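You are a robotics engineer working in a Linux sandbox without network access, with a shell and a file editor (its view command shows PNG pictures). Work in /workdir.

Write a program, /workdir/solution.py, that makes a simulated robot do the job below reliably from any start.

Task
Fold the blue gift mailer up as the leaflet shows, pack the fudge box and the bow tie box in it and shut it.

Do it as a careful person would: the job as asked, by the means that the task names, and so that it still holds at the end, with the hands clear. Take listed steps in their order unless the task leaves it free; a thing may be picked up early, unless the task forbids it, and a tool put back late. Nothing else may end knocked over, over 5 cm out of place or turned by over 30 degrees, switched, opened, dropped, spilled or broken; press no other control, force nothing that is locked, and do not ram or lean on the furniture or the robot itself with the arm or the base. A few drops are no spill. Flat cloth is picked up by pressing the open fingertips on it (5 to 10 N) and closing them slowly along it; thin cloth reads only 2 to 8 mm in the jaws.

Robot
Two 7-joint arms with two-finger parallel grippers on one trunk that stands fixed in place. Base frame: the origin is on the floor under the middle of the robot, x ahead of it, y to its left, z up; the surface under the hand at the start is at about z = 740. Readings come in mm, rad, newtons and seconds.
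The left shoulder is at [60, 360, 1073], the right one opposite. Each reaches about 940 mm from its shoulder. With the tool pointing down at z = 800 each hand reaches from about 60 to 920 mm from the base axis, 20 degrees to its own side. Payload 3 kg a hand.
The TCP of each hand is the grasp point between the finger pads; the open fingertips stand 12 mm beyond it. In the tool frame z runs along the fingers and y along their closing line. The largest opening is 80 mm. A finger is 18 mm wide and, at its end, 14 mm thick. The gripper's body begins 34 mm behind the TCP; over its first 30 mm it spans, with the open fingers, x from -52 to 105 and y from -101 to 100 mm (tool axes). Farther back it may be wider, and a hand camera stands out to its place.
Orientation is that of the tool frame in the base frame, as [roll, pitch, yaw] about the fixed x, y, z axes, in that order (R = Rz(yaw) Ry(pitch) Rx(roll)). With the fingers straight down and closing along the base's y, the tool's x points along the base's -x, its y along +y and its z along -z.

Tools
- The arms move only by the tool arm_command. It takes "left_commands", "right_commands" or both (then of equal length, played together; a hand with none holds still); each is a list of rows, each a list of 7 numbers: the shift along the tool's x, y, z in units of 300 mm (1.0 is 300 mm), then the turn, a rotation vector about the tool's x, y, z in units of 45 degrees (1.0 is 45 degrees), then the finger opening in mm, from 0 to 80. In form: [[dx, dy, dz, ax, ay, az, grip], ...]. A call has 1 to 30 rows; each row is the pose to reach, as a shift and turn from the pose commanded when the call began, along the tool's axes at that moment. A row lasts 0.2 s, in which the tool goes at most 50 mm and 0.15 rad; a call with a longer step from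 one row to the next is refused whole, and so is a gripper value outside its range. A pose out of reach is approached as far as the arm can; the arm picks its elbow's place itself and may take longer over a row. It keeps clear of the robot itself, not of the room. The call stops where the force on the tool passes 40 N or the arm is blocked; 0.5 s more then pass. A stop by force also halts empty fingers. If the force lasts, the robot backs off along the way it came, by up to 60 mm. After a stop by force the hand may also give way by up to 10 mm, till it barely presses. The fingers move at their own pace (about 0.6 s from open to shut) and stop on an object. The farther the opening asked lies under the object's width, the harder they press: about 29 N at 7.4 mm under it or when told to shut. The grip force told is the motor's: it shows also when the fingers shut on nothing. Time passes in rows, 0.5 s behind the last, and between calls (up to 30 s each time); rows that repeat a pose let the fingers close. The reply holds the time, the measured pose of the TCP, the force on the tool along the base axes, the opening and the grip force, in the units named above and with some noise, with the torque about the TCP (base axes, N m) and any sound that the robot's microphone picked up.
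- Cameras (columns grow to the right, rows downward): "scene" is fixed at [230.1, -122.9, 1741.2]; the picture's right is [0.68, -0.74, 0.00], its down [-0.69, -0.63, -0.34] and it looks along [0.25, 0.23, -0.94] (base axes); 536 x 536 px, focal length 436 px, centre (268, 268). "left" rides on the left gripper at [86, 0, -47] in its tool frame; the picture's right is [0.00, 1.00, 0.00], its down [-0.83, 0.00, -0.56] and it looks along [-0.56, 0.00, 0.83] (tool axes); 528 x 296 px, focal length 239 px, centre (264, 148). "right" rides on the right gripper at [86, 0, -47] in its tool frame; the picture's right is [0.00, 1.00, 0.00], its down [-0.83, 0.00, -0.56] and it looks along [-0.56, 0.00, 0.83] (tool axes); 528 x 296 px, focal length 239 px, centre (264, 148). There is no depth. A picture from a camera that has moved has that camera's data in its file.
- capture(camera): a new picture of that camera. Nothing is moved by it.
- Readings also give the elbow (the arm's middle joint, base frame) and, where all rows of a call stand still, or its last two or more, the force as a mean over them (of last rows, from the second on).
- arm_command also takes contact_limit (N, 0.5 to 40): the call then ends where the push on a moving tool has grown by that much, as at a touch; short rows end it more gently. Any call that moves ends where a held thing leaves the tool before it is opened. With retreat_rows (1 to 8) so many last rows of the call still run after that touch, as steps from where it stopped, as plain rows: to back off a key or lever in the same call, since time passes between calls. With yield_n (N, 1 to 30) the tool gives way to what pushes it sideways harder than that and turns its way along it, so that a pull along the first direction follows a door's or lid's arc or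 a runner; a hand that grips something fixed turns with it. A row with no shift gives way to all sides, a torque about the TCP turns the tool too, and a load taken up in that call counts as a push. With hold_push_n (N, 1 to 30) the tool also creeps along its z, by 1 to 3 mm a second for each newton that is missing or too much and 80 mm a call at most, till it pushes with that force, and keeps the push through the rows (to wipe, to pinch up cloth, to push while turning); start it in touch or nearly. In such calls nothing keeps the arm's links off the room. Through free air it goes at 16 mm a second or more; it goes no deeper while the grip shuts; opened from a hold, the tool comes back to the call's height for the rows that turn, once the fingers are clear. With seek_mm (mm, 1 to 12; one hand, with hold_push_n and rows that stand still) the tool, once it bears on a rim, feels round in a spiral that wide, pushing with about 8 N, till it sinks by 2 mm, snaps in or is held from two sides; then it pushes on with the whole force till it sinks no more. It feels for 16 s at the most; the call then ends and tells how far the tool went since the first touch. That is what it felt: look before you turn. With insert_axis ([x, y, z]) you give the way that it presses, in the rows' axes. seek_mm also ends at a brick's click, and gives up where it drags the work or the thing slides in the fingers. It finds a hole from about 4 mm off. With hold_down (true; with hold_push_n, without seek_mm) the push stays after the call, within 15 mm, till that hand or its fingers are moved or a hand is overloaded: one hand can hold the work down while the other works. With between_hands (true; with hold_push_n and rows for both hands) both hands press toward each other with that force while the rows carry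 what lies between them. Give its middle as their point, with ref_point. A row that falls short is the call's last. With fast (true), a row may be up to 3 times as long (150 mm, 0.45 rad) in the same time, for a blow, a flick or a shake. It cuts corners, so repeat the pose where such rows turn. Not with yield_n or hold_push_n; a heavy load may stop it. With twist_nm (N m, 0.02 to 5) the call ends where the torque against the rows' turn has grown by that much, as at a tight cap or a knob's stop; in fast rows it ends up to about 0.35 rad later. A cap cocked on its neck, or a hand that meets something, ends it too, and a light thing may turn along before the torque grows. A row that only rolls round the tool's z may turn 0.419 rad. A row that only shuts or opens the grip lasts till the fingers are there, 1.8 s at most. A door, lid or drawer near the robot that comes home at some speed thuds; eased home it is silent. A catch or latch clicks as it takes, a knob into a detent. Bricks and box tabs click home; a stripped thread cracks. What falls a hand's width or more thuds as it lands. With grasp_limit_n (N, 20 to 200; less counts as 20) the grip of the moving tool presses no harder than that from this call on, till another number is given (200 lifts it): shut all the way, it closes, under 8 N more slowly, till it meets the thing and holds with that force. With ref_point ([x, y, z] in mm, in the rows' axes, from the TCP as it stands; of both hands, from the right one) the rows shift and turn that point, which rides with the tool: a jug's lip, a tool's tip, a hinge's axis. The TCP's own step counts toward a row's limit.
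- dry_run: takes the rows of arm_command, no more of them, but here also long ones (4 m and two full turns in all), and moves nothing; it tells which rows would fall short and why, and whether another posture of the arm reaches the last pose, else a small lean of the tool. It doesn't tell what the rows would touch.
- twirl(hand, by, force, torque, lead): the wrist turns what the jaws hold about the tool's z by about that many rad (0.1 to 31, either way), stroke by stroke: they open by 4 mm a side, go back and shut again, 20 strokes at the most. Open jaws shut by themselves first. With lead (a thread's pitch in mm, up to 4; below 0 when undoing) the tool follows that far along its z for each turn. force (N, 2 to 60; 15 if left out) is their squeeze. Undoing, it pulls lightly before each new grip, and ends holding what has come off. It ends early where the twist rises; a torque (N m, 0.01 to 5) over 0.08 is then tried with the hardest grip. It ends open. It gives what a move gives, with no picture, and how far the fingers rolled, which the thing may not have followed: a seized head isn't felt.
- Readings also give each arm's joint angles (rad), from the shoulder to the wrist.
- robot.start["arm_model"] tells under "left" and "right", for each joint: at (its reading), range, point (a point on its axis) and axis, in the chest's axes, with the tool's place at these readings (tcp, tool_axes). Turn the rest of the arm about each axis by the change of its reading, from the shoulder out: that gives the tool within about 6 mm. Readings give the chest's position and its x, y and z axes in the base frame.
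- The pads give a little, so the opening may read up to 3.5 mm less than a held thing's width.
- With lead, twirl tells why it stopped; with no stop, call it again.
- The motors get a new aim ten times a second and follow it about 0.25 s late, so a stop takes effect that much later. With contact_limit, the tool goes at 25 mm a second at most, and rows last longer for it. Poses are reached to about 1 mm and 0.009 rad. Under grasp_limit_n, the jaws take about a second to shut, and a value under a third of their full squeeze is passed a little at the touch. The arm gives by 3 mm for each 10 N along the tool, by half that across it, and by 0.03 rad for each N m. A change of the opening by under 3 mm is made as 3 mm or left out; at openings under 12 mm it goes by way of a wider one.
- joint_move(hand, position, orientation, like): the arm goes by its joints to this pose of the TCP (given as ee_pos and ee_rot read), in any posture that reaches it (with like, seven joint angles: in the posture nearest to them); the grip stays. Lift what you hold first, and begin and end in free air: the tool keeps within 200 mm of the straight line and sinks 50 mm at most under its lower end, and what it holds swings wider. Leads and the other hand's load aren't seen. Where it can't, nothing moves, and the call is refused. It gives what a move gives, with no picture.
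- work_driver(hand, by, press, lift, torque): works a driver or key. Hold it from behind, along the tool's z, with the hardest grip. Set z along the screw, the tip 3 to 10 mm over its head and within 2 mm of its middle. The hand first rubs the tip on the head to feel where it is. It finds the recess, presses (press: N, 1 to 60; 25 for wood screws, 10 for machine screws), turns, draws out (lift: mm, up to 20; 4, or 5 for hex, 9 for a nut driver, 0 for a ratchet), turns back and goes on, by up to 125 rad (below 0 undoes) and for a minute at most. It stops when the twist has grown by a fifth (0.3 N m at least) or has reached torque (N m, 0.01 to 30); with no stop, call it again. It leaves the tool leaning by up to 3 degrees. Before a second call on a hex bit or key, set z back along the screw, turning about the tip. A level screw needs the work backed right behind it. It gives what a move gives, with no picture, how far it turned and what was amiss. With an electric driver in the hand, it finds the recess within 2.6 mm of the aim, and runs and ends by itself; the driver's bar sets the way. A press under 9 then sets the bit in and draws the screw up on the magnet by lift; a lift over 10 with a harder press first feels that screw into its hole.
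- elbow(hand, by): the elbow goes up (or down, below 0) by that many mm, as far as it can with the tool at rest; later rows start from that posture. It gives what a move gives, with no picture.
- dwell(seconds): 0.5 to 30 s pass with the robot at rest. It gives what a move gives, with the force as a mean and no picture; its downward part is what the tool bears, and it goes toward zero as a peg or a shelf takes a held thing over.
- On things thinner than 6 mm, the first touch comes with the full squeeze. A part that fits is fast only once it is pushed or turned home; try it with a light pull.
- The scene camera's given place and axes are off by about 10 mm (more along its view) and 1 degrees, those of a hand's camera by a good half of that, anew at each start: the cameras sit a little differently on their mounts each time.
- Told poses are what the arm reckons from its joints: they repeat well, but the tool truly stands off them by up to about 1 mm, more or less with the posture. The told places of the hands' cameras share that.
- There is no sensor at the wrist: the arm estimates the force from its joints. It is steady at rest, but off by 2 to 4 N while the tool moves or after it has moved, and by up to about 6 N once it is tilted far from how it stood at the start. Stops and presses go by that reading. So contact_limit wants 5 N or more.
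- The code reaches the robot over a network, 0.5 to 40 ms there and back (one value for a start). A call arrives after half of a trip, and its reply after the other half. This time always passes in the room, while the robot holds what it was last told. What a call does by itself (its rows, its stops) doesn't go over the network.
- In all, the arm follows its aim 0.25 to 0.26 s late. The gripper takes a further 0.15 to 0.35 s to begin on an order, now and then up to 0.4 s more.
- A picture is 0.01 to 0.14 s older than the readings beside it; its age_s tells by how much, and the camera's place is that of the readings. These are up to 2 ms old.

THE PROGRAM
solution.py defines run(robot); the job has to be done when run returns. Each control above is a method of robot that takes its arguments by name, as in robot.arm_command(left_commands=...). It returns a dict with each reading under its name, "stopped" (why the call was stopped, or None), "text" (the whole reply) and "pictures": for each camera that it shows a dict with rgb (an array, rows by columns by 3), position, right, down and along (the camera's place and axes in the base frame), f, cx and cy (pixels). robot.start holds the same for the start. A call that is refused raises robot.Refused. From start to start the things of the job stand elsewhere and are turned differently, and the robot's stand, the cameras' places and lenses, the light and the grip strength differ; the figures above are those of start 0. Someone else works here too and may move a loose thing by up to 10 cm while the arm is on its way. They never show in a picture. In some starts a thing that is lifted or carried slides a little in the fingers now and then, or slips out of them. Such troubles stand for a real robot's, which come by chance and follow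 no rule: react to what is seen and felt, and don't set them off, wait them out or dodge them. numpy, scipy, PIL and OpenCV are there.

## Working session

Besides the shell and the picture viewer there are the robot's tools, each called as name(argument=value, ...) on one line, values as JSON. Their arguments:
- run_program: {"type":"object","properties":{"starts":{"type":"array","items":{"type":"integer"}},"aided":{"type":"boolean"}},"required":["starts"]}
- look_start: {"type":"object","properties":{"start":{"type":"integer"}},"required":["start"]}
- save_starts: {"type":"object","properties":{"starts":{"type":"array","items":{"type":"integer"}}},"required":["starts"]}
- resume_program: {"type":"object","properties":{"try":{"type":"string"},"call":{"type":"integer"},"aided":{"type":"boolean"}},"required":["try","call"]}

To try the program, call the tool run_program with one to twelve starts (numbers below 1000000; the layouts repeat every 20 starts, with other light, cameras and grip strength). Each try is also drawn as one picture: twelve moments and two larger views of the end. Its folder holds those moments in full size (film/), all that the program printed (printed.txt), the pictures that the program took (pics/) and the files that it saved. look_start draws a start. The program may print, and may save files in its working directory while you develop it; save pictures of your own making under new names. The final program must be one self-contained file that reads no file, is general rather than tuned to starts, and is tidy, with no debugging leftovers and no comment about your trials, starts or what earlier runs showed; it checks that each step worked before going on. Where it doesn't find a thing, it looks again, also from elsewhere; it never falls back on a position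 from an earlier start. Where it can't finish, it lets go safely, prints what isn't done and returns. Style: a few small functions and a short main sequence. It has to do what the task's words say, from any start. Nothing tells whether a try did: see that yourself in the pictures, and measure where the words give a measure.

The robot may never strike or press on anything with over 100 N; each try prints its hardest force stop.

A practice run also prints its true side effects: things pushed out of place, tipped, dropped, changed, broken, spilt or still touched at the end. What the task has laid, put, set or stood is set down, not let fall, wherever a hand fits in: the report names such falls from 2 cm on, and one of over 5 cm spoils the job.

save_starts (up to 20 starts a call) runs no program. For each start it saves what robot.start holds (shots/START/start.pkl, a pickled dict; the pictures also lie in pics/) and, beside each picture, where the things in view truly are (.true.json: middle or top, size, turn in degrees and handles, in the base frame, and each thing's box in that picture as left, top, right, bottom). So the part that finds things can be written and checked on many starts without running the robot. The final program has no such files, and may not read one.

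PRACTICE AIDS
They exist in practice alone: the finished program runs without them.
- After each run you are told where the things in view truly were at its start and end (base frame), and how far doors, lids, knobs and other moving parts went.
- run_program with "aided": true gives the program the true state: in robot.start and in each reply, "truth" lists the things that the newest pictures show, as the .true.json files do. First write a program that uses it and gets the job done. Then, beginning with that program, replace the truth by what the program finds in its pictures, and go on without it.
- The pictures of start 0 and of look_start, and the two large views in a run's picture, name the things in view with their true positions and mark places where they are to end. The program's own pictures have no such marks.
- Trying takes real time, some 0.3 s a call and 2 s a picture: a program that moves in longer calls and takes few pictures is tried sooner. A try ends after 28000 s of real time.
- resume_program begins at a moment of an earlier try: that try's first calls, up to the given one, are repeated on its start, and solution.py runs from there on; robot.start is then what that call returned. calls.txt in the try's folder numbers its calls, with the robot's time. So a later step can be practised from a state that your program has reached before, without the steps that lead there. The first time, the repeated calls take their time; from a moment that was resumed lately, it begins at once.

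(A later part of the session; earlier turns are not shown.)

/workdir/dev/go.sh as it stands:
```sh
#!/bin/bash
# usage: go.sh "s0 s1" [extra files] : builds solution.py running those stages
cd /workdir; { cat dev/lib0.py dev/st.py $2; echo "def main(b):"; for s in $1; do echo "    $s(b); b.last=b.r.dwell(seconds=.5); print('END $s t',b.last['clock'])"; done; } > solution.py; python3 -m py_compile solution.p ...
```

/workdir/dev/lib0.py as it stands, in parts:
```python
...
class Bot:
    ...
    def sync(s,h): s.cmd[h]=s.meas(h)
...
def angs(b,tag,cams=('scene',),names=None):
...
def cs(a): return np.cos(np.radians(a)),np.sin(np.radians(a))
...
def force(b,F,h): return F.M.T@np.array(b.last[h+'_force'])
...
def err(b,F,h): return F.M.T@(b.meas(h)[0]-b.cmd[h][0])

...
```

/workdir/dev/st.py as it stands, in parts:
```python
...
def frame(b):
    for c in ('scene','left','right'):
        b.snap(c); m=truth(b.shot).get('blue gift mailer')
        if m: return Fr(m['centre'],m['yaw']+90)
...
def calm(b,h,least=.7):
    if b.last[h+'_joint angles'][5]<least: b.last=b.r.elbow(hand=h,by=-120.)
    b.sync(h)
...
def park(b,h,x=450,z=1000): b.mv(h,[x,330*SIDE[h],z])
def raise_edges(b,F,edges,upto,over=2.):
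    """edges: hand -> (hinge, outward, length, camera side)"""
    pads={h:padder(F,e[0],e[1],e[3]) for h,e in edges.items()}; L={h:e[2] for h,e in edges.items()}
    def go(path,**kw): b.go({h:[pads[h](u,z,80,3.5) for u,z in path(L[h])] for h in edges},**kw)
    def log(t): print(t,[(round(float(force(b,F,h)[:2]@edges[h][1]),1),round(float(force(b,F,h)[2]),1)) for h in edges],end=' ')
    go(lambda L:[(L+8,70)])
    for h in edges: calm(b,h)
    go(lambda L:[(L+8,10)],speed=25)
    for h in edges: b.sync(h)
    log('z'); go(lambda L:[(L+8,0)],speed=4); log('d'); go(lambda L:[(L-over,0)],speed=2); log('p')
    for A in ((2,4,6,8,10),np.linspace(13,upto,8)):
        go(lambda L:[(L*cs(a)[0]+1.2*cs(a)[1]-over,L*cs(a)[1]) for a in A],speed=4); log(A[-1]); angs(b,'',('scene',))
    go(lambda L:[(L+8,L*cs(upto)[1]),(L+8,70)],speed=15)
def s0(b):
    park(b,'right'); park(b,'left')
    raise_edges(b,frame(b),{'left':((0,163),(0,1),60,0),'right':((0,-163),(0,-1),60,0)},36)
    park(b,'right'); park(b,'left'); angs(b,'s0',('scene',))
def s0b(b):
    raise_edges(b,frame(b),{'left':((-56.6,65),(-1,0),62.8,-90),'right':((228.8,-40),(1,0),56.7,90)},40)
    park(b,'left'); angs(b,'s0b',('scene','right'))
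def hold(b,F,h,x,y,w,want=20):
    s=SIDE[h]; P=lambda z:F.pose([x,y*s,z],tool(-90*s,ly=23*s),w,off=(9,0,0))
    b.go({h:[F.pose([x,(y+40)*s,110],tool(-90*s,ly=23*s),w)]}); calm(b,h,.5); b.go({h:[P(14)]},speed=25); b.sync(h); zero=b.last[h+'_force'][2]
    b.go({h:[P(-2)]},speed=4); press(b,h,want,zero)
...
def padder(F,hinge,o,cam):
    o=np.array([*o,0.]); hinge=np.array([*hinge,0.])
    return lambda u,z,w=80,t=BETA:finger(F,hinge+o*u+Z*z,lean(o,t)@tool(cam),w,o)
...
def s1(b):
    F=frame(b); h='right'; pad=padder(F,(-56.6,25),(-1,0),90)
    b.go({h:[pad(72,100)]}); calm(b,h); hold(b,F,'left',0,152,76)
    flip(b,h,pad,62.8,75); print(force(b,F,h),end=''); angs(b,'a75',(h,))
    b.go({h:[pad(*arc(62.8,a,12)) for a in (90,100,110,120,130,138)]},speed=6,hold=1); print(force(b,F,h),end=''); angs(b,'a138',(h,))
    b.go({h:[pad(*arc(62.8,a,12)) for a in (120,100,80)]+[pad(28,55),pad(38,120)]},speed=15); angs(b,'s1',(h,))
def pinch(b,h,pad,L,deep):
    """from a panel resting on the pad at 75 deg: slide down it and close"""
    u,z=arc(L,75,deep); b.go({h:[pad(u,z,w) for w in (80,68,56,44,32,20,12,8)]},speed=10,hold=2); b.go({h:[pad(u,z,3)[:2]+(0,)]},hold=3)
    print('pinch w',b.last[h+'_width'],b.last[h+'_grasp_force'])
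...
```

run_program(starts=[12], aided=true)

```text
start 12: the program ran to its end; ended at 96 s after 82 calls; force stops 0; side effects: post box left side is still touched; picture: runs/032_start12/film.png
truly, at the start (base frame, mm): blue gift mailer middle [453.0, 1.0, 741.0], turned -92.0 degrees; fudge box middle [481.0, -343.0, 749.0], turned 102.0 degrees; blue gift mailer inside top [457.0, 1.0, 743.0], turned -92.0 degrees; bow tie box middle [493.0, 328.0, 749.0], turned 135.0 degrees; blue gift mailer left inner wall middle [459.0, 195.0, 741.0], turned to 0.0 degrees (shut 90.0, open 0.0); blue gift mailer left back ear middle [543.0, 114.0, 741.0], turned to 0.0 degrees (shut 90.0, open 0.0); blue gift mailer left wall top middle [458.0, 161.0, 741.0], turned to 0.0 degrees (shut 90.0, open 0.0); blue gift mailer left outer wall middle [457.0, 126.0, 741.0], turned to -0.0 degrees (shut 90.0, open 0.0); blue gift mailer right inner wall middle [448.0, -193.0, 741.0], turned to 0.0 degrees (shut 90.0, open 0.0); blue gift mailer left lid wing middle [631.0, 101.0, 741.0], turned to 0.0 degrees (shut 90.0, open 0.0); blue gift mailer right lid wing middle [625.0, -109.0, 741.0], turned to 0.0 degrees (shut 90.0, open 0.0); blue gift mailer right back ear middle [537.0, -116.0, 741.0], turned to 0.0 degrees (shut 90.0, open 0.0); blue gift mailer right wall top middle [449.0, -159.0, 741.0], turned to 0.0 degrees (shut 90.0, open 0.0); blue gift mailer right outer wall middle [450.0, -124.0, 741.0], turned to -0.0 degrees (shut 90.0, open 0.0); blue gift mailer left front ear middle [370.0, 118.0, 741.0], turned to -0.0 degrees (shut 90.0, open 0.0); blue gift mailer back wall middle [541.0, -1.0, 741.0], turned to -0.0 degrees (shut 90.0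, open 0.0)
truly, at the end (base frame, mm): blue gift mailer middle [448.0, 4.0, 742.0], turned -93.0 degrees; blue gift mailer inside top [452.0, 4.0, 743.0], turned -93.0 degrees; bow tie box middle [493.0, 328.0, 749.0], turned 135.0 degrees; blue gift mailer left wall top middle [456.0, 164.0, 741.0], turned to 0.5 degrees (shut 90.0, open 0.0); blue gift mailer left outer wall middle [454.0, 129.0, 741.0], turned to -0.0 degrees (shut 90.0, open 0.0); blue gift mailer left inner wall middle [458.0, 198.0, 744.0], turned to 3.4 degrees (shut 90.0, open 0.0); blue gift mailer left back ear middle [540.0, 115.0, 742.0], turned to 0.3 degrees (shut 90.0, open 0.0); blue gift mailer left front ear middle [367.0, 124.0, 742.0], turned to 0.1 degrees (shut 90.0, open 0.0); blue gift mailer back wall middle [536.0, 0.0, 742.0], turned to -0.0 degrees (shut 90.0, open 0.0); blue gift mailer front wall middle [360.0, 9.0, 742.0], turned to 0.5 degrees (shut 90.0, open 0.0); blue gift mailer left lid wing middle [628.0, 100.0, 742.0], turned to 0.0 degrees (shut 90.0, open 0.0); blue gift mailer lid middle [622.0, -5.0, 742.0], turned to 0.0 degrees (shut 90.0, open 0.0); blue gift mailer right outer wall middle [441.0, -121.0, 742.0], turned to 0.1 degrees (shut 90.0, open 0.0); blue gift mailer right back ear middle [528.0, -115.0, 742.0], turned to 1.0 degrees (shut 90.0, open 0.0); blue gift mailer right front ear middle [355.0, -106.0, 742.0], turned to -0.0 degrees (shut 90.0, open 0.0); blue gift mailer tuck flap middle [705.0, -9.0, 742.0], turned to 0.2 degrees (shut 90.0, open 0.0)
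truly, parts that move: blue gift mailer left inner wall turns from 90 (shut) to 0 (open) degrees: 0 at the start, 0 to 20.2 on the way, 3.4 at the end; blue gift mailer left back ear turns from 90 (shut) to 0 (open) degrees: 0 at the start, 0 to 0.3 on the way, 0.3 at the end; blue gift mailer left wall top turns from 90 (shut) to 0 (open) degrees: 0 at the start, -1.5 to 14.4 on the way, 0.5 at the end; blue gift mailer left outer wall turns from 90 (shut) to 0 (open) degrees: -0 at the start, -0 to 1.9 on the way, -0 at the end; blue gift mailer right inner wall turns from 90 (shut) to 0 (open) degrees: 0 at the start, 0 to 19.4 on the way, 3 at the end; blue gift mailer left lid wing turns from 90 (shut) to 0 (open) degrees: 0 at the start, 0 to 0 on the way, 0 at the end; blue gift mailer right lid wing turns from 90 (shut) to 0 (open) degrees: 0 at the start, 0 to 0.5 on the way, 0.5 at the end; blue gift mailer right back ear turns from 90 (shut) to 0 (open) degrees: 0 at the start, 0 to 1.1 on the way, 1 at the end
z [(-0.5, -0.1), (-0.5, -0.5)] d [(1.3, 0.8), (1.2, 2.1)] p [(5.8, 2.2), (6.2, 3.9)] 10 [(7.9, -1.2), (6.7, -0.8)]  ([453.0, 1.0, 742.0], -92.0, 0) liw=2 low=2 lwt=2 riw=2 row=2 rwt=2
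36.0 [(10.6, 3.4), (7.4, 4.3)]  ([454.0, 1.0, 741.0], -92.0, 0) liw=20 lwt=14 riw=19 rwt=14
s0 ([454.0, 1.0, 742.0], -92.0, 0) liw=3 lwt=-2 riw=3 rwt=-2
END s0 t 22.6
z [(-0.3, 0.3), (-0.0, 1.0)] d [(-1.2, 2.3), (-1.7, 1.9)] p [(5.1, -1.8), (5.8, 1.2)] 10 [(5.0, -0.4), (4.9, -0.1)]  ([454.0, 0.0, 745.0], -92.0, 3) bw=3 liw=3 lwt=-2 l=3
40.0 [(17.7, 2.5), (19.3, 3.2)]  ([455.0, 0.0, 750.0], -93.0, 8) bw=8 fw=15 liw=3 lwt=-2 l=9 tf=15
s0b ([448.0, 5.0, 742.0], -93.0, 0) liw=3 lwt=-1 rbe=1 rwt=-1
END s0b t 39.1
[ 0.  -0.5  0.3]a75 ([448.0, 4.0, 742.0], -93.0, 0) fw=1 liw=3 rbe=1 rwt=-1
[-0.3 -0.8 -0.6]a138 ([448.0, 4.0, 742.0], -93.0, 0) fw=1 liw=3 rbe=1
s1 ([448.0, 4.0, 742.0], -93.0, 0) fw=1 liw=3 rwt=-1
END s1 t 60.3
a75 ([448.0, 4.0, 742.0], -93.0, 0) fw=1 liw=3 rbe=1
pinch w 0.0 26.7
pinch ([448.0, 4.0, 742.0], -93.0, 0) fw=1 liw=3 rbe=1
(45, 14, 20) [-0.3  0.6  1.3] 1.48 ([448.0, 4.0, 742.0], -93.0, 0) fw=1 liw=3 rbe=1
(90, 14, -5) [ 0.2 -0.3 -0.1] 1.24 ([448.0, 4.0, 742.0], -93.0, 0) fw=1 liw=3 rbe=1
(120, 14, -15) [ 0.3 -0.7 -0.6] 1.16 ([448.0, 4.0, 742.0], -93.0, 0) fw=1 liw=3 rbe=1 rwt=-1
(130, 14, -15) [ 0.6 -1.8 -0.2] 1.23 ([448.0, 4.0, 742.0], -93.0, 0) fw=1 liw=3 rbe=1 rwt=-1
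(137, 14, -15) [ 0.  -0.8  0.3] 1.32 ([448.0, 4.0, 742.0], -93.0, 0) fw=1 liw=3 rwt=-1
(110, 40, -10) [-0.2 -1.   0.2] 1.32 ([448.0, 4.0, 742.0], -93.0, 0) fw=1 liw=3 rwt=-1
(80, 15, 5) [ 0.7  0.1 -0.4] 1.21 ([448.0, 4.0, 742.0], -93.0, 0) fw=1 liw=3 rbe=1
s2 ([448.0, 4.0, 742.0], -93.0, 0) liw=3 rbe=1
END s2 t 95.9
```

```bash
cd /workdir
python3 - <<'E'
s=open('dev/st.py').read()
s=s.replace("round(float(force(b,F,h)[2]),1)) for h in edges]","round(float(force(b,F,h)[2]),1),round(float(err(b,F,h)[:2]@edges[h][1]),1)) for h in edges]")
s=s.replace("log('z'); ","").replace("log('d'); ","")
s=s.replace("for A in ((2,4,6,8,10),np.linspace(13,upto,8)):","for A in upto:").replace("L*cs(upto)[1]","L*cs(A[-1])[1]")
s=s.replace(",60,0)},36)",",60,0)},[range(3,31,3),range(33,43,3),range(45,52,3)])").replace("56.7,90)},40)","56.7,90)},[range(3,31,3),range(33,43,3),range(45,52,3),range(54,61,3),range(63,70,3)])")
open('dev/st.py','w').write(s)
E
dev/go.sh "s0 s0b s1 s2"
```

```text
(no output)
```

run_program(starts=[12], aided=true)

```text
start 12: the program ran to its end; ended at 102 s after 90 calls; force stops 0; side effects: post box left side is still touched; picture: runs/033_start12/film.png
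truly, at the start (base frame, mm): blue gift mailer middle [453.0, 1.0, 741.0], turned -92.0 degrees; fudge box middle [481.0, -343.0, 749.0], turned 102.0 degrees; blue gift mailer inside top [457.0, 1.0, 743.0], turned -92.0 degrees; bow tie box middle [493.0, 328.0, 749.0], turned 135.0 degrees; blue gift mailer left inner wall middle [459.0, 195.0, 741.0], turned to 0.0 degrees (shut 90.0, open 0.0); blue gift mailer left back ear middle [543.0, 114.0, 741.0], turned to 0.0 degrees (shut 90.0, open 0.0); blue gift mailer left wall top middle [458.0, 161.0, 741.0], turned to 0.0 degrees (shut 90.0, open 0.0); blue gift mailer left outer wall middle [457.0, 126.0, 741.0], turned to -0.0 degrees (shut 90.0, open 0.0); blue gift mailer right inner wall middle [448.0, -193.0, 741.0], turned to 0.0 degrees (shut 90.0, open 0.0); blue gift mailer left lid wing middle [631.0, 101.0, 741.0], turned to 0.0 degrees (shut 90.0, open 0.0); blue gift mailer right lid wing middle [625.0, -109.0, 741.0], turned to 0.0 degrees (shut 90.0, open 0.0); blue gift mailer right back ear middle [537.0, -116.0, 741.0], turned to 0.0 degrees (shut 90.0, open 0.0); blue gift mailer right wall top middle [449.0, -159.0, 741.0], turned to 0.0 degrees (shut 90.0, open 0.0); blue gift mailer right outer wall middle [450.0, -124.0, 741.0], turned to -0.0 degrees (shut 90.0, open 0.0); blue gift mailer left front ear middle [370.0, 118.0, 741.0], turned to -0.0 degrees (shut 90.0, open 0.0); blue gift mailer back wall middle [541.0, -1.0, 741.0], turned to -0.0 degrees (shut 90.0, open 0.0)
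truly, at the end (base frame, mm): blue gift mailer middle [464.0, -2.0, 742.0], turned -94.0 degrees; fudge box middle [481.0, -343.0, 749.0], turned 102.0 degrees; blue gift mailer inside top [468.0, -2.0, 743.0], turned -94.0 degrees; bow tie box middle [493.0, 328.0, 749.0], turned 135.0 degrees; blue gift mailer left wall top middle [475.0, 157.0, 741.0], turned to 0.4 degrees (shut 90.0, open 0.0); blue gift mailer left outer wall middle [473.0, 123.0, 741.0], turned to -0.0 degrees (shut 90.0, open 0.0); blue gift mailer left inner wall middle [477.0, 191.0, 749.0], turned to 14.0 degrees (shut 90.0, open 0.0); blue gift mailer left back ear middle [558.0, 107.0, 742.0], turned to 0.4 degrees (shut 90.0, open 0.0); blue gift mailer left front ear middle [385.0, 118.0, 742.0], turned to 0.2 degrees (shut 90.0, open 0.0); blue gift mailer back wall middle [552.0, -8.0, 742.0], turned to 0.2 degrees (shut 90.0, open 0.0); blue gift mailer front wall middle [377.0, 4.0, 742.0], turned to 0.0 degrees (shut 90.0, open 0.0); blue gift mailer left lid wing middle [646.0, 91.0, 742.0], turned to 0.0 degrees (shut 90.0, open 0.0); blue gift mailer lid middle [638.0, -14.0, 742.0], turned to -0.3 degrees (shut 90.0, open 0.0); blue gift mailer right outer wall middle [456.0, -127.0, 742.0], turned to 0.1 degrees (shut 90.0, open 0.0); blue gift mailer right back ear middle [543.0, -123.0, 742.0], turned to 1.3 degrees (shut 90.0, open 0.0); blue gift mailer right front ear middle [370.0, -111.0, 742.0], turned to 0.3 degrees (shut 90.0, open 0.0)
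truly, parts that move: blue gift mailer left inner wall turns from 90 (shut) to 0 (open) degrees: 0 at the start, 0 to 38.7 on the way, 14 at the end; blue gift mailer left back ear turns from 90 (shut) to 0 (open) degrees: 0 at the start, 0 to 0.4 on the way, 0.4 at the end; blue gift mailer left wall top turns from 90 (shut) to 0 (open) degrees: 0 at the start, -0.9 to 14 on the way, 0.4 at the end; blue gift mailer left outer wall turns from 90 (shut) to 0 (open) degrees: -0 at the start, -0 to 0.3 on the way, -0 at the end; blue gift mailer right inner wall turns from 90 (shut) to 0 (open) degrees: 0 at the start, 0 to 39.7 on the way, 14.6 at the end; blue gift mailer left lid wing turns from 90 (shut) to 0 (open) degrees: 0 at the start, 0 to 0 on the way, 0 at the end; blue gift mailer right lid wing turns from 90 (shut) to 0 (open) degrees: 0 at the start, 0 to 0 on the way, -0 at the end; blue gift mailer right back ear turns from 90 (shut) to 0 (open) degrees: 0 at the start, 0 to 1.3 on the way, 1.3 at the end
p [(6.3, 4.4, 2.1), (10.2, 3.9, 2.8)] 30 [(11.5, 2.6, 2.7), (11.2, 4.0, 3.1)]  ([454.0, 1.0, 741.0], -92.0, 0) liw=14 lwt=13 riw=14 rwt=13
42 [(11.3, 5.3, 2.5), (8.9, 6.4, 2.5)]  ([454.0, 1.0, 741.0], -92.0, 0) liw=26 lwt=14 riw=28 rwt=13
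51 [(9.3, 7.7, 2.2), (8.2, 7.5, 2.6)]  ([454.0, 1.0, 741.0], -92.0, 0) liw=39 lwt=11 riw=40 rwt=10
s0 ([454.0, 0.0, 742.0], -92.0, 0) liw=14 lwt=-1 riw=15 rwt=-1
END s0 t 24.6
p [(4.6, 4.5, 2.5), (4.0, 2.0, 1.5)] 30 [(14.2, -0.5, 5.8), (14.5, 1.3, 5.7)]  ([455.0, 0.0, 750.0], -92.0, 8) bw=8 fw=6 liw=14 lwt=-1 l=8 tf=6
42 [(-0.5, -1.4, -0.3), (0.1, -1.5, 0.2)]  ([464.0, -2.0, 742.0], -94.0, 0) liw=14 lwt=-1 rbe=1 tf=6
51 [(0.2, -2.2, 0.3), (0.3, 0.1, 0.2)]  ([464.0, -2.0, 742.0], -94.0, 0) liw=14 lwt=-1 rbe=1 tf=6
60 [(0.9, 0.6, -0.2), (0.2, 0.6, -0.5)]  ([464.0, -2.0, 742.0], -94.0, 0) liw=14 lwt=-1 rbe=1 tf=6
69 [(0.9, -1.1, -0.1), (-0.2, 0.4, 0.8)]  ([464.0, -2.0, 742.0], -94.0, 0) liw=14 lwt=-1 rbe=1 tf=6
s0b ([464.0, -2.0, 742.0], -94.0, 0) liw=14 rbe=1 rwt=-1 tf=6
END s0b t 44.4
[-0.9  0.3 -0.6]a75 ([464.0, -2.0, 742.0], -94.0, 0) liw=14 rbe=1 rwt=-1
[ 0.1 -0.7 -0.3]a138 ([464.0, -2.0, 742.0], -94.0, 0) liw=14 rbe=1
s1 ([464.0, -2.0, 742.0], -94.0, 0) liw=14 rwt=-1
END s1 t 65.7
a75 ([464.0, -2.0, 742.0], -94.0, 0) liw=14 rbe=1 tf=5
pinch w 0.0 26.7
pinch ([464.0, -2.0, 741.0], -94.0, 0) liw=14 rbe=1 tf=5
(45, 14, 20) [ 0.9  0.9 -0.1] 1.2 ([464.0, -2.0, 742.0], -94.0, 0) liw=14 rbe=1 tf=5
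(90, 14, -5) [-0.9  0.7  0.1] 0.71 ([464.0, -2.0, 742.0], -94.0, 0) liw=14 rbe=1
(120, 14, -15) [-0.9  0.  -0.7] 0.53 ([464.0, -2.0, 742.0], -94.0, 0) liw=14 rwt=-1
(130, 14, -15) [-0.4 -0.5 -1.1] 0.65 ([464.0, -2.0, 742.0], -94.0, 0) liw=14 rwt=-1
(137, 14, -15) [-0.2 -0.7 -0.2] 0.79 ([464.0, -2.0, 742.0], -94.0, 0) liw=14 rwt=-1
(110, 40, -10) [-0.2  0.1 -1.3] 0.83 ([464.0, -2.0, 742.0], -94.0, 0) liw=14 rwt=-1
(80, 15, 5) [-0.6 -0.  -0.2] 0.72 ([464.0, -2.0, 742.0], -94.0, 0) liw=14 rbe=1
s2 ([464.0, -2.0, 742.0], -94.0, 0) liw=14 rbe=1 tf=6
END s2 t 102.2
```

```bash
cd /workdir
python3 - <<'E'
s=open('dev/st.py').read()
s=s.replace("def raise_edges(b,F,edges,upto,over=2.):","def raise_edges(b,F,edges,upto,OV=(2,2,2,2)):")
s=s.replace("[(L-over,0)]","[(L-OV[0],-.5)]").replace("*cs(a)[1]-over,","*cs(a)[1]-np.interp(a,(0,27,35,55),OV),")
s=s.replace("(-56.6,65),(-1,0)","(-56.6,25),(-1,0)").replace("(228.8,-40),(1,0)","(228.8,-15),(1,0)")
s=s.replace("[range(3,31,3),range(33,43,3),range(45,52,3),range(54,61,3),range(63,70,3)])","[range(2,21,2),range(22,31,2),range(32,37,2),range(39,46,3),range(48,55,3)],(2.5,7,7,4.5))")
s=s.replace("[range(3,31,3),range(33,43,3),range(45,52,3)]","[range(3,49,3)]")
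open('dev/st.py','w').write(s)
E
dev/go.sh "s0b s1 s2"; grep dwell runs/033_start12/calls.txt
```

```text
20 24.6 s dwell
40 44.4 s dwell
55 65.7 s dwell
90 102.2 s dwell
```

resume_program(try="033_start12", call=20, aided=true)

```text
start 12: the program ran to its end; ended at 71 s after 38 calls; force stops 0; side effects: post box left side is still touched; picture: runs/034_start12/film.png
truly, at the start (base frame, mm): blue gift mailer middle [453.0, 1.0, 741.0], turned -92.0 degrees; fudge box middle [481.0, -343.0, 749.0], turned 102.0 degrees; blue gift mailer inside top [457.0, 1.0, 743.0], turned -92.0 degrees; bow tie box middle [493.0, 328.0, 749.0], turned 135.0 degrees; blue gift mailer left inner wall middle [459.0, 195.0, 741.0], turned to 0.0 degrees (shut 90.0, open 0.0); blue gift mailer left back ear middle [543.0, 114.0, 741.0], turned to 0.0 degrees (shut 90.0, open 0.0); blue gift mailer left wall top middle [458.0, 161.0, 741.0], turned to 0.0 degrees (shut 90.0, open 0.0); blue gift mailer left outer wall middle [457.0, 126.0, 741.0], turned to -0.0 degrees (shut 90.0, open 0.0); blue gift mailer right inner wall middle [448.0, -193.0, 741.0], turned to 0.0 degrees (shut 90.0, open 0.0); blue gift mailer left lid wing middle [631.0, 101.0, 741.0], turned to 0.0 degrees (shut 90.0, open 0.0); blue gift mailer right lid wing middle [625.0, -109.0, 741.0], turned to 0.0 degrees (shut 90.0, open 0.0); blue gift mailer right back ear middle [537.0, -116.0, 741.0], turned to 0.0 degrees (shut 90.0, open 0.0); blue gift mailer right wall top middle [449.0, -159.0, 741.0], turned to 0.0 degrees (shut 90.0, open 0.0); blue gift mailer right outer wall middle [450.0, -124.0, 741.0], turned to -0.0 degrees (shut 90.0, open 0.0); blue gift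 mailer left front ear middle [370.0, 118.0, 741.0], turned to -0.0 degrees (shut 90.0, open 0.0); blue gift mailer back wall middle [541.0, -1.0, 741.0], turned to -0.0 degrees (shut 90.0, open 0.0)
truly, at the end (base frame, mm): blue gift mailer middle [469.0, -1.0, 742.0], turned -93.0 degrees; fudge box middle [481.0, -343.0, 749.0], turned 102.0 degrees; blue gift mailer inside top [473.0, -2.0, 743.0], turned -93.0 degrees; bow tie box middle [493.0, 328.0, 749.0], turned 135.0 degrees; blue gift mailer left wall top middle [477.0, 158.0, 741.0], turned to 0.7 degrees (shut 90.0, open 0.0); blue gift mailer left outer wall middle [475.0, 123.0, 741.0], turned to -0.0 degrees (shut 90.0, open 0.0); blue gift mailer left inner wall middle [478.0, 191.0, 749.0], turned to 14.1 degrees (shut 90.0, open 0.0); blue gift mailer tuck flap middle [726.0, -13.0, 746.0], turned to 8.4 degrees (shut 90.0, open 0.0); blue gift mailer left back ear middle [561.0, 109.0, 742.0], turned to 0.0 degrees (shut 90.0, open 0.0); blue gift mailer left front ear middle [388.0, 117.0, 742.0], turned to 0.0 degrees (shut 90.0, open 0.0); blue gift mailer lid middle [644.0, -9.0, 742.0], turned to -0.1 degrees (shut 90.0, open 0.0); blue gift mailer left lid wing middle [649.0, 96.0, 742.0], turned to -0.0 degrees (shut 90.0, open 0.0); gift mailer leaflet middle [898.0, 24.0, 873.0], turned -77.0 degrees; blue gift mailer right lid wing middle [639.0, -115.0, 742.0], turned to -0.0 degrees (shut 90.0, open 0.0); blue gift mailer back wall middle [558.0, -5.0, 742.0], turned to 0.1 degrees (shut 90.0, open 0.0); blue gift mailer front wall middle [382.0, 3.0, 742.0], turned to 0.1 degrees (shut 90.0, open 0.0)
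truly, parts that move: blue gift mailer left inner wall turns from 90 (shut) to 0 (open) degrees: 0 at the start, 0 to 38.7 on the way, 14.1 at the end; blue gift mailer left back ear turns from 90 (shut) to 0 (open) degrees: 0 at the start, 0 to 0 on the way, 0 at the end; blue gift mailer left wall top turns from 90 (shut) to 0 (open) degrees: 0 at the start, -0.8 to 14 on the way, 0.7 at the end; blue gift mailer left outer wall turns from 90 (shut) to 0 (open) degrees: -0 at the start, -0 to 0.2 on the way, -0 at the end; blue gift mailer right inner wall turns from 90 (shut) to 0 (open) degrees: 0 at the start, 0 to 39.7 on the way, 14.7 at the end; blue gift mailer left lid wing turns from 90 (shut) to 0 (open) degrees: 0 at the start, 0 to 0 on the way, -0 at the end; blue gift mailer right lid wing turns from 90 (shut) to 0 (open) degrees: 0 at the start, 0 to 0 on the way, -0 at the end; blue gift mailer right back ear turns from 90 (shut) to 0 (open) degrees: 0 at the start, 0 to 0 on the way, 0 at the end
p [(2.2, 5.1, 2.4), (5.3, 1.8, 2.0)] 20 [(15.5, -0.7, 7.2), (17.1, 1.4, 6.5)]  ([454.0, 0.0, 747.0], -92.0, 6) bw=6 fw=3 liw=14 lwt=-1 l=6 tf=4
30 [(0.4, 1.3, 0.0), (-0.1, -0.8, 0.3)]  ([469.0, -1.0, 742.0], -93.0, 0) lwt=-1 tf=8
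36 [(0.3, 0.6, 0.8), (0.5, -0.8, 0.3)]  ([469.0, -1.0, 742.0], -93.0, 0) lwt=-1 tf=8
45 [(-0.1, -1.0, 0.3), (-0.1, -0.4, 0.2)]  ([469.0, -1.0, 742.0], -93.0, 0) lwt=-1 tf=8
54 [(0.2, -2.8, 0.7), (-0.8, -0.5, 0.9)]  ([469.0, -1.0, 742.0], -93.0, 0) lwt=-1 tf=8
s0b ([469.0, -1.0, 742.0], -93.0, 0) liw=14 rwt=-1 tf=8
END s0b t 44.8
[ 0.1  0.2 -0.1]a75 ([469.0, -1.0, 742.0], -93.0, 0) liw=14 lwt=1 rwt=-1
[-0.4 -0.2 -0.5]a138 ([469.0, -1.0, 742.0], -93.0, 0) liw=14 lwt=1
s1 ([469.0, -1.0, 742.0], -93.0, 0) liw=14 lwt=1 rwt=-1
END s1 t 66.2
SHORT right [-5.   0.2 43.2] 0.01 [0.244, 1.511, 1.089, 0.435, -0.946, 1.623, -0.899]
halted
```

```bash
cd /workdir
python3 - <<'E'
s=open('dev/st.py').read()
a=s.index('def s0b('); z=s.index('def hold(')
s=s[:a]+s[z:]
a=s.index('def s1(')
s=s[:a]+'''def edge_path(L,a,over,beta,d):
    """pad corner for a panel at angle a whose edge is d up the pad"""
    c,s=cs(a); cb,sb=cs(beta); return L*c+1.3*s-d*sb-over*cb,1.3+L*s-1.3*c-d*cb+over*sb*(d>0),80,beta
def face_path(r,a,beta):
    c,s=cs(a); return r*c+1.5*s,1.5+r*s-1.5*c,80,beta
def seat(b,h,pad,L,over):
    b.go({h:[pad(L+8,10,80,3.5)]},speed=25); b.sync(h); b.go({h:[pad(L+8,0,80,3.5)]},speed=4); b.go({h:[pad(L-over,-.3,80,3.5)]},speed=2)
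def log(b,F,h,t,cams=None): print(force(b,F,h),err(b,F,h),end=''); angs(b,t,cams or (h,'scene'))
def s1(b):
    F=frame(b); h='right'; pad=padder(F,(-56.6,25),(-1,0),90); L=62.8
    b.go({h:[pad(72,100,80,3.5)]}); calm(b,h); hold(b,F,'left',0,152,76); seat(b,h,pad,L,5); log(b,F,h,'seat')
    P=lambda a:edge_path(L,a,np.interp(a,(0,30,45,60),(5,3,3,0)),np.interp(a,(20,50),(3.5,15)),np.interp(a,(40,75),(0,12)))
    for A in (range(3,19,3),range(21,37,3),range(40,76,5)):
        b.go({h:[pad(*P(a)) for a in A]},speed=6); log(b,F,h,A[-1])
    b.go({h:[pad(*face_path(51,a,15)) for a in (90,100,110,120,130,138)]},speed=6,hold=1); log(b,F,h,138)
    b.go({h:[pad(*face_path(51,a,15)) for a in (120,100,80)]+[pad(28,55),pad(38,120)]},speed=15); angs(b,'s1',(h,))
def s2(b):
    h='right'; F=frame(b); pad=padder(F,(56.6,25),(1,0),90); L=228.9
    b.go({h:[pad(L+8,100,80,3.5)]}); calm(b,h); seat(b,h,pad,L,4.5); log(b,F,h,'seat')
    P=lambda a:edge_path(L,a,np.interp(a,(0,10,40,60),(4.5,5,4,2)),np.interp(a,(15,40),(3.5,15)),np.interp(a,(35,65),(0,16)))
    for A in (range(1,13,1),range(14,31,2),range(33,67,3)):
        b.go({h:[pad(*P(a)) for a in A]},speed=12); log(b,F,h,A[-1])
    for A in (range(70,121,5),range(125,146,5),(150,)):
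        b.go({h:[pad(*face_path(210,a,np.interp(a,(70,120),(15,0)))) for a in A]},speed=20,hold=1); log(b,F,h,A[-1])
    b.go({h:[pad(*face_path(210,a,0)) for a in range(140,69,-10)]+[pad(85,260,80,0)]},speed=30); angs(b,'s2',(h,'scene'))
'''
open('dev/st.py','w').write(s)
E
dev/go.sh "s1 s2"
```

```text
(no output)
```

resume_program(try="033_start12", call=20, aided=true)

```text
start 12: the program ran to its end; ended at 79 s after 55 calls; force stops 0; side effects: post box left side is still touched; picture: runs/035_start12/film.png
truly, at the start (base frame, mm): blue gift mailer middle [453.0, 1.0, 741.0], turned -92.0 degrees; fudge box middle [481.0, -343.0, 749.0], turned 102.0 degrees; blue gift mailer inside top [457.0, 1.0, 743.0], turned -92.0 degrees; bow tie box middle [493.0, 328.0, 749.0], turned 135.0 degrees; blue gift mailer left inner wall middle [459.0, 195.0, 741.0], turned to 0.0 degrees (shut 90.0, open 0.0); blue gift mailer left back ear middle [543.0, 114.0, 741.0], turned to 0.0 degrees (shut 90.0, open 0.0); blue gift mailer left wall top middle [458.0, 161.0, 741.0], turned to 0.0 degrees (shut 90.0, open 0.0); blue gift mailer left outer wall middle [457.0, 126.0, 741.0], turned to -0.0 degrees (shut 90.0, open 0.0); blue gift mailer right inner wall middle [448.0, -193.0, 741.0], turned to 0.0 degrees (shut 90.0, open 0.0); blue gift mailer left lid wing middle [631.0, 101.0, 741.0], turned to 0.0 degrees (shut 90.0, open 0.0); blue gift mailer right lid wing middle [625.0, -109.0, 741.0], turned to 0.0 degrees (shut 90.0, open 0.0); blue gift mailer right back ear middle [537.0, -116.0, 741.0], turned to 0.0 degrees (shut 90.0, open 0.0); blue gift mailer right wall top middle [449.0, -159.0, 741.0], turned to 0.0 degrees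 (shut 90.0, open 0.0); blue gift mailer right outer wall middle [450.0, -124.0, 741.0], turned to -0.0 degrees (shut 90.0, open 0.0); blue gift mailer left front ear middle [370.0, 118.0, 741.0], turned to -0.0 degrees (shut 90.0, open 0.0); blue gift mailer back wall middle [541.0, -1.0, 741.0], turned to -0.0 degrees (shut 90.0, open 0.0)
truly, at the end (base frame, mm): blue gift mailer middle [455.0, 0.0, 742.0], turned -91.0 degrees; fudge box middle [481.0, -343.0, 749.0], turned 102.0 degrees; blue gift mailer inside top [459.0, 0.0, 743.0], turned -91.0 degrees; bow tie box middle [493.0, 328.0, 749.0], turned 135.0 degrees; blue gift mailer left wall top middle [459.0, 160.0, 741.0], turned to 0.5 degrees (shut 90.0, open 0.0); blue gift mailer left outer wall middle [459.0, 125.0, 741.0], turned to -0.0 degrees (shut 90.0, open 0.0); blue gift mailer left inner wall middle [460.0, 193.0, 749.0], turned to 14.2 degrees (shut 90.0, open 0.0); blue gift mailer left back ear middle [545.0, 113.0, 742.0], turned to 0.6 degrees (shut 90.0, open 0.0); blue gift mailer left front ear middle [372.0, 117.0, 742.0], turned to 0.6 degrees (shut 90.0, open 0.0); blue gift mailer back wall middle [544.0, -2.0, 742.0], turned to -0.0 degrees (shut 90.0, open 0.0); blue gift mailer front wall middle [368.0, 2.0, 742.0], turned to 0.4 degrees (shut 90.0, open 0.0); blue gift mailer left lid wing middle [633.0, 101.0, 742.0], turned to 0.4 degrees (shut 90.0, open 0.0); blue gift mailer lid middle [630.0, -4.0, 742.0], turned to 0.4 degrees (shut 90.0, open 0.0); blue gift mailer right outer wall middle [452.0, -125.0, 742.0], turned to 0.1 degrees (shut 90.0, open 0.0); blue gift mailer right back ear middle [539.0, -117.0, 742.0], turned to -0.0 degrees (shut 90.0, open 0.0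); blue gift mailer right front ear middle [366.0, -113.0, 742.0], turned to -0.0 degrees (shut 90.0, open 0.0)
truly, parts that move: blue gift mailer left inner wall turns from 90 (shut) to 0 (open) degrees: 0 at the start, 0 to 14.2 on the way, 14.2 at the end; blue gift mailer left back ear turns from 90 (shut) to 0 (open) degrees: 0 at the start, 0 to 0.6 on the way, 0.6 at the end; blue gift mailer left wall top turns from 90 (shut) to 0 (open) degrees: 0 at the start, -0.8 to 0.5 on the way, 0.5 at the end; blue gift mailer left outer wall turns from 90 (shut) to 0 (open) degrees: -0 at the start, -0 to 0.3 on the way, -0 at the end; blue gift mailer right inner wall turns from 90 (shut) to 0 (open) degrees: 0 at the start, 0 to 14.7 on the way, 14.7 at the end; blue gift mailer left lid wing turns from 90 (shut) to 0 (open) degrees: 0 at the start, 0 to 0.5 on the way, 0.4 at the end; blue gift mailer right lid wing turns from 90 (shut) to 0 (open) degrees: 0 at the start, -0.1 to 0 on the way, -0.1 at the end; blue gift mailer right back ear turns from 90 (shut) to 0 (open) degrees: 0 at the start, 0 to 0 on the way, -0 at the end
[-9.  -2.4  2.6] [-3.7  0.3  1.1]seat ([456.0, 1.0, 742.0], -91.0, 0) liw=14 rwt=-1
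[-0.7  1.  -0.5] [0.3 0.1 0.7]18 ([457.0, 0.0, 742.0], -91.0, 0) lbe=1 liw=14 rwt=-1
[ 0.2  0.3 -0.9] [-0.  -0.2 -0.6]36 ([457.0, 0.0, 742.0], -91.0, 0) lbe=1 liw=14 rwt=-1
[-0.4  0.6 -0.5] [-0.  -0.1  0. ]75 ([457.0, 0.0, 742.0], -91.0, 0) lbe=1 liw=14 rwt=-1
[-0.4  0.5  0. ] [-0.2  0.3  0.8]138 ([457.0, 0.0, 742.0], -91.0, 0) lbe=1 liw=14 rwt=-1
s1 ([457.0, 0.0, 742.0], -91.0, 0) lbe=1 liw=14 riw=15 rwt=-1
END s1 t 52.8
[ 5.1 -0.5  2.6] [ 3.5 -2.   0.9]seat ([456.0, 0.0, 742.0], -91.0, 0) lbe=1 liw=14
[ 4.6 -2.6  0.2] [ 2.7 -2.8 -0.1]12 ([455.0, 0.0, 742.0], -91.0, 0) bw=6 lbe=1 liw=14 l=7 tf=2
[0.6 0.3 0.3] [ 0.6 -0.2 -0.1]30 ([455.0, 0.0, 742.0], -91.0, 0) lbe=1 lfe=1 liw=14 tf=1
[-0.4  1.9 -0.4] [-0.   0.5 -0.2]66 ([455.0, 0.0, 742.0], -91.0, 0) lbe=1 lfe=1 liw=14 tf=1
[ 0.5  0.5 -0.2] [ 0.3  0.5 -0.8]120 ([455.0, 0.0, 742.0], -91.0, 0) lbe=1 lfe=1 liw=14
[-0.   0.6 -0.3] [ 0.3  0.1 -1.3]145 ([455.0, 0.0, 742.0], -91.0, 0) lbe=1 lfe=1 liw=14 rwt=-1
[-0.8  0.2 -0.1] [ 0.2  0.3 -0.7]150 ([455.0, 0.0, 742.0], -91.0, 0) lbe=1 lfe=1 liw=14 rwt=-1
s2 ([455.0, 0.0, 742.0], -91.0, 0) lbe=1 lfe=1 liw=14 tf=1
END s2 t 79.0
```

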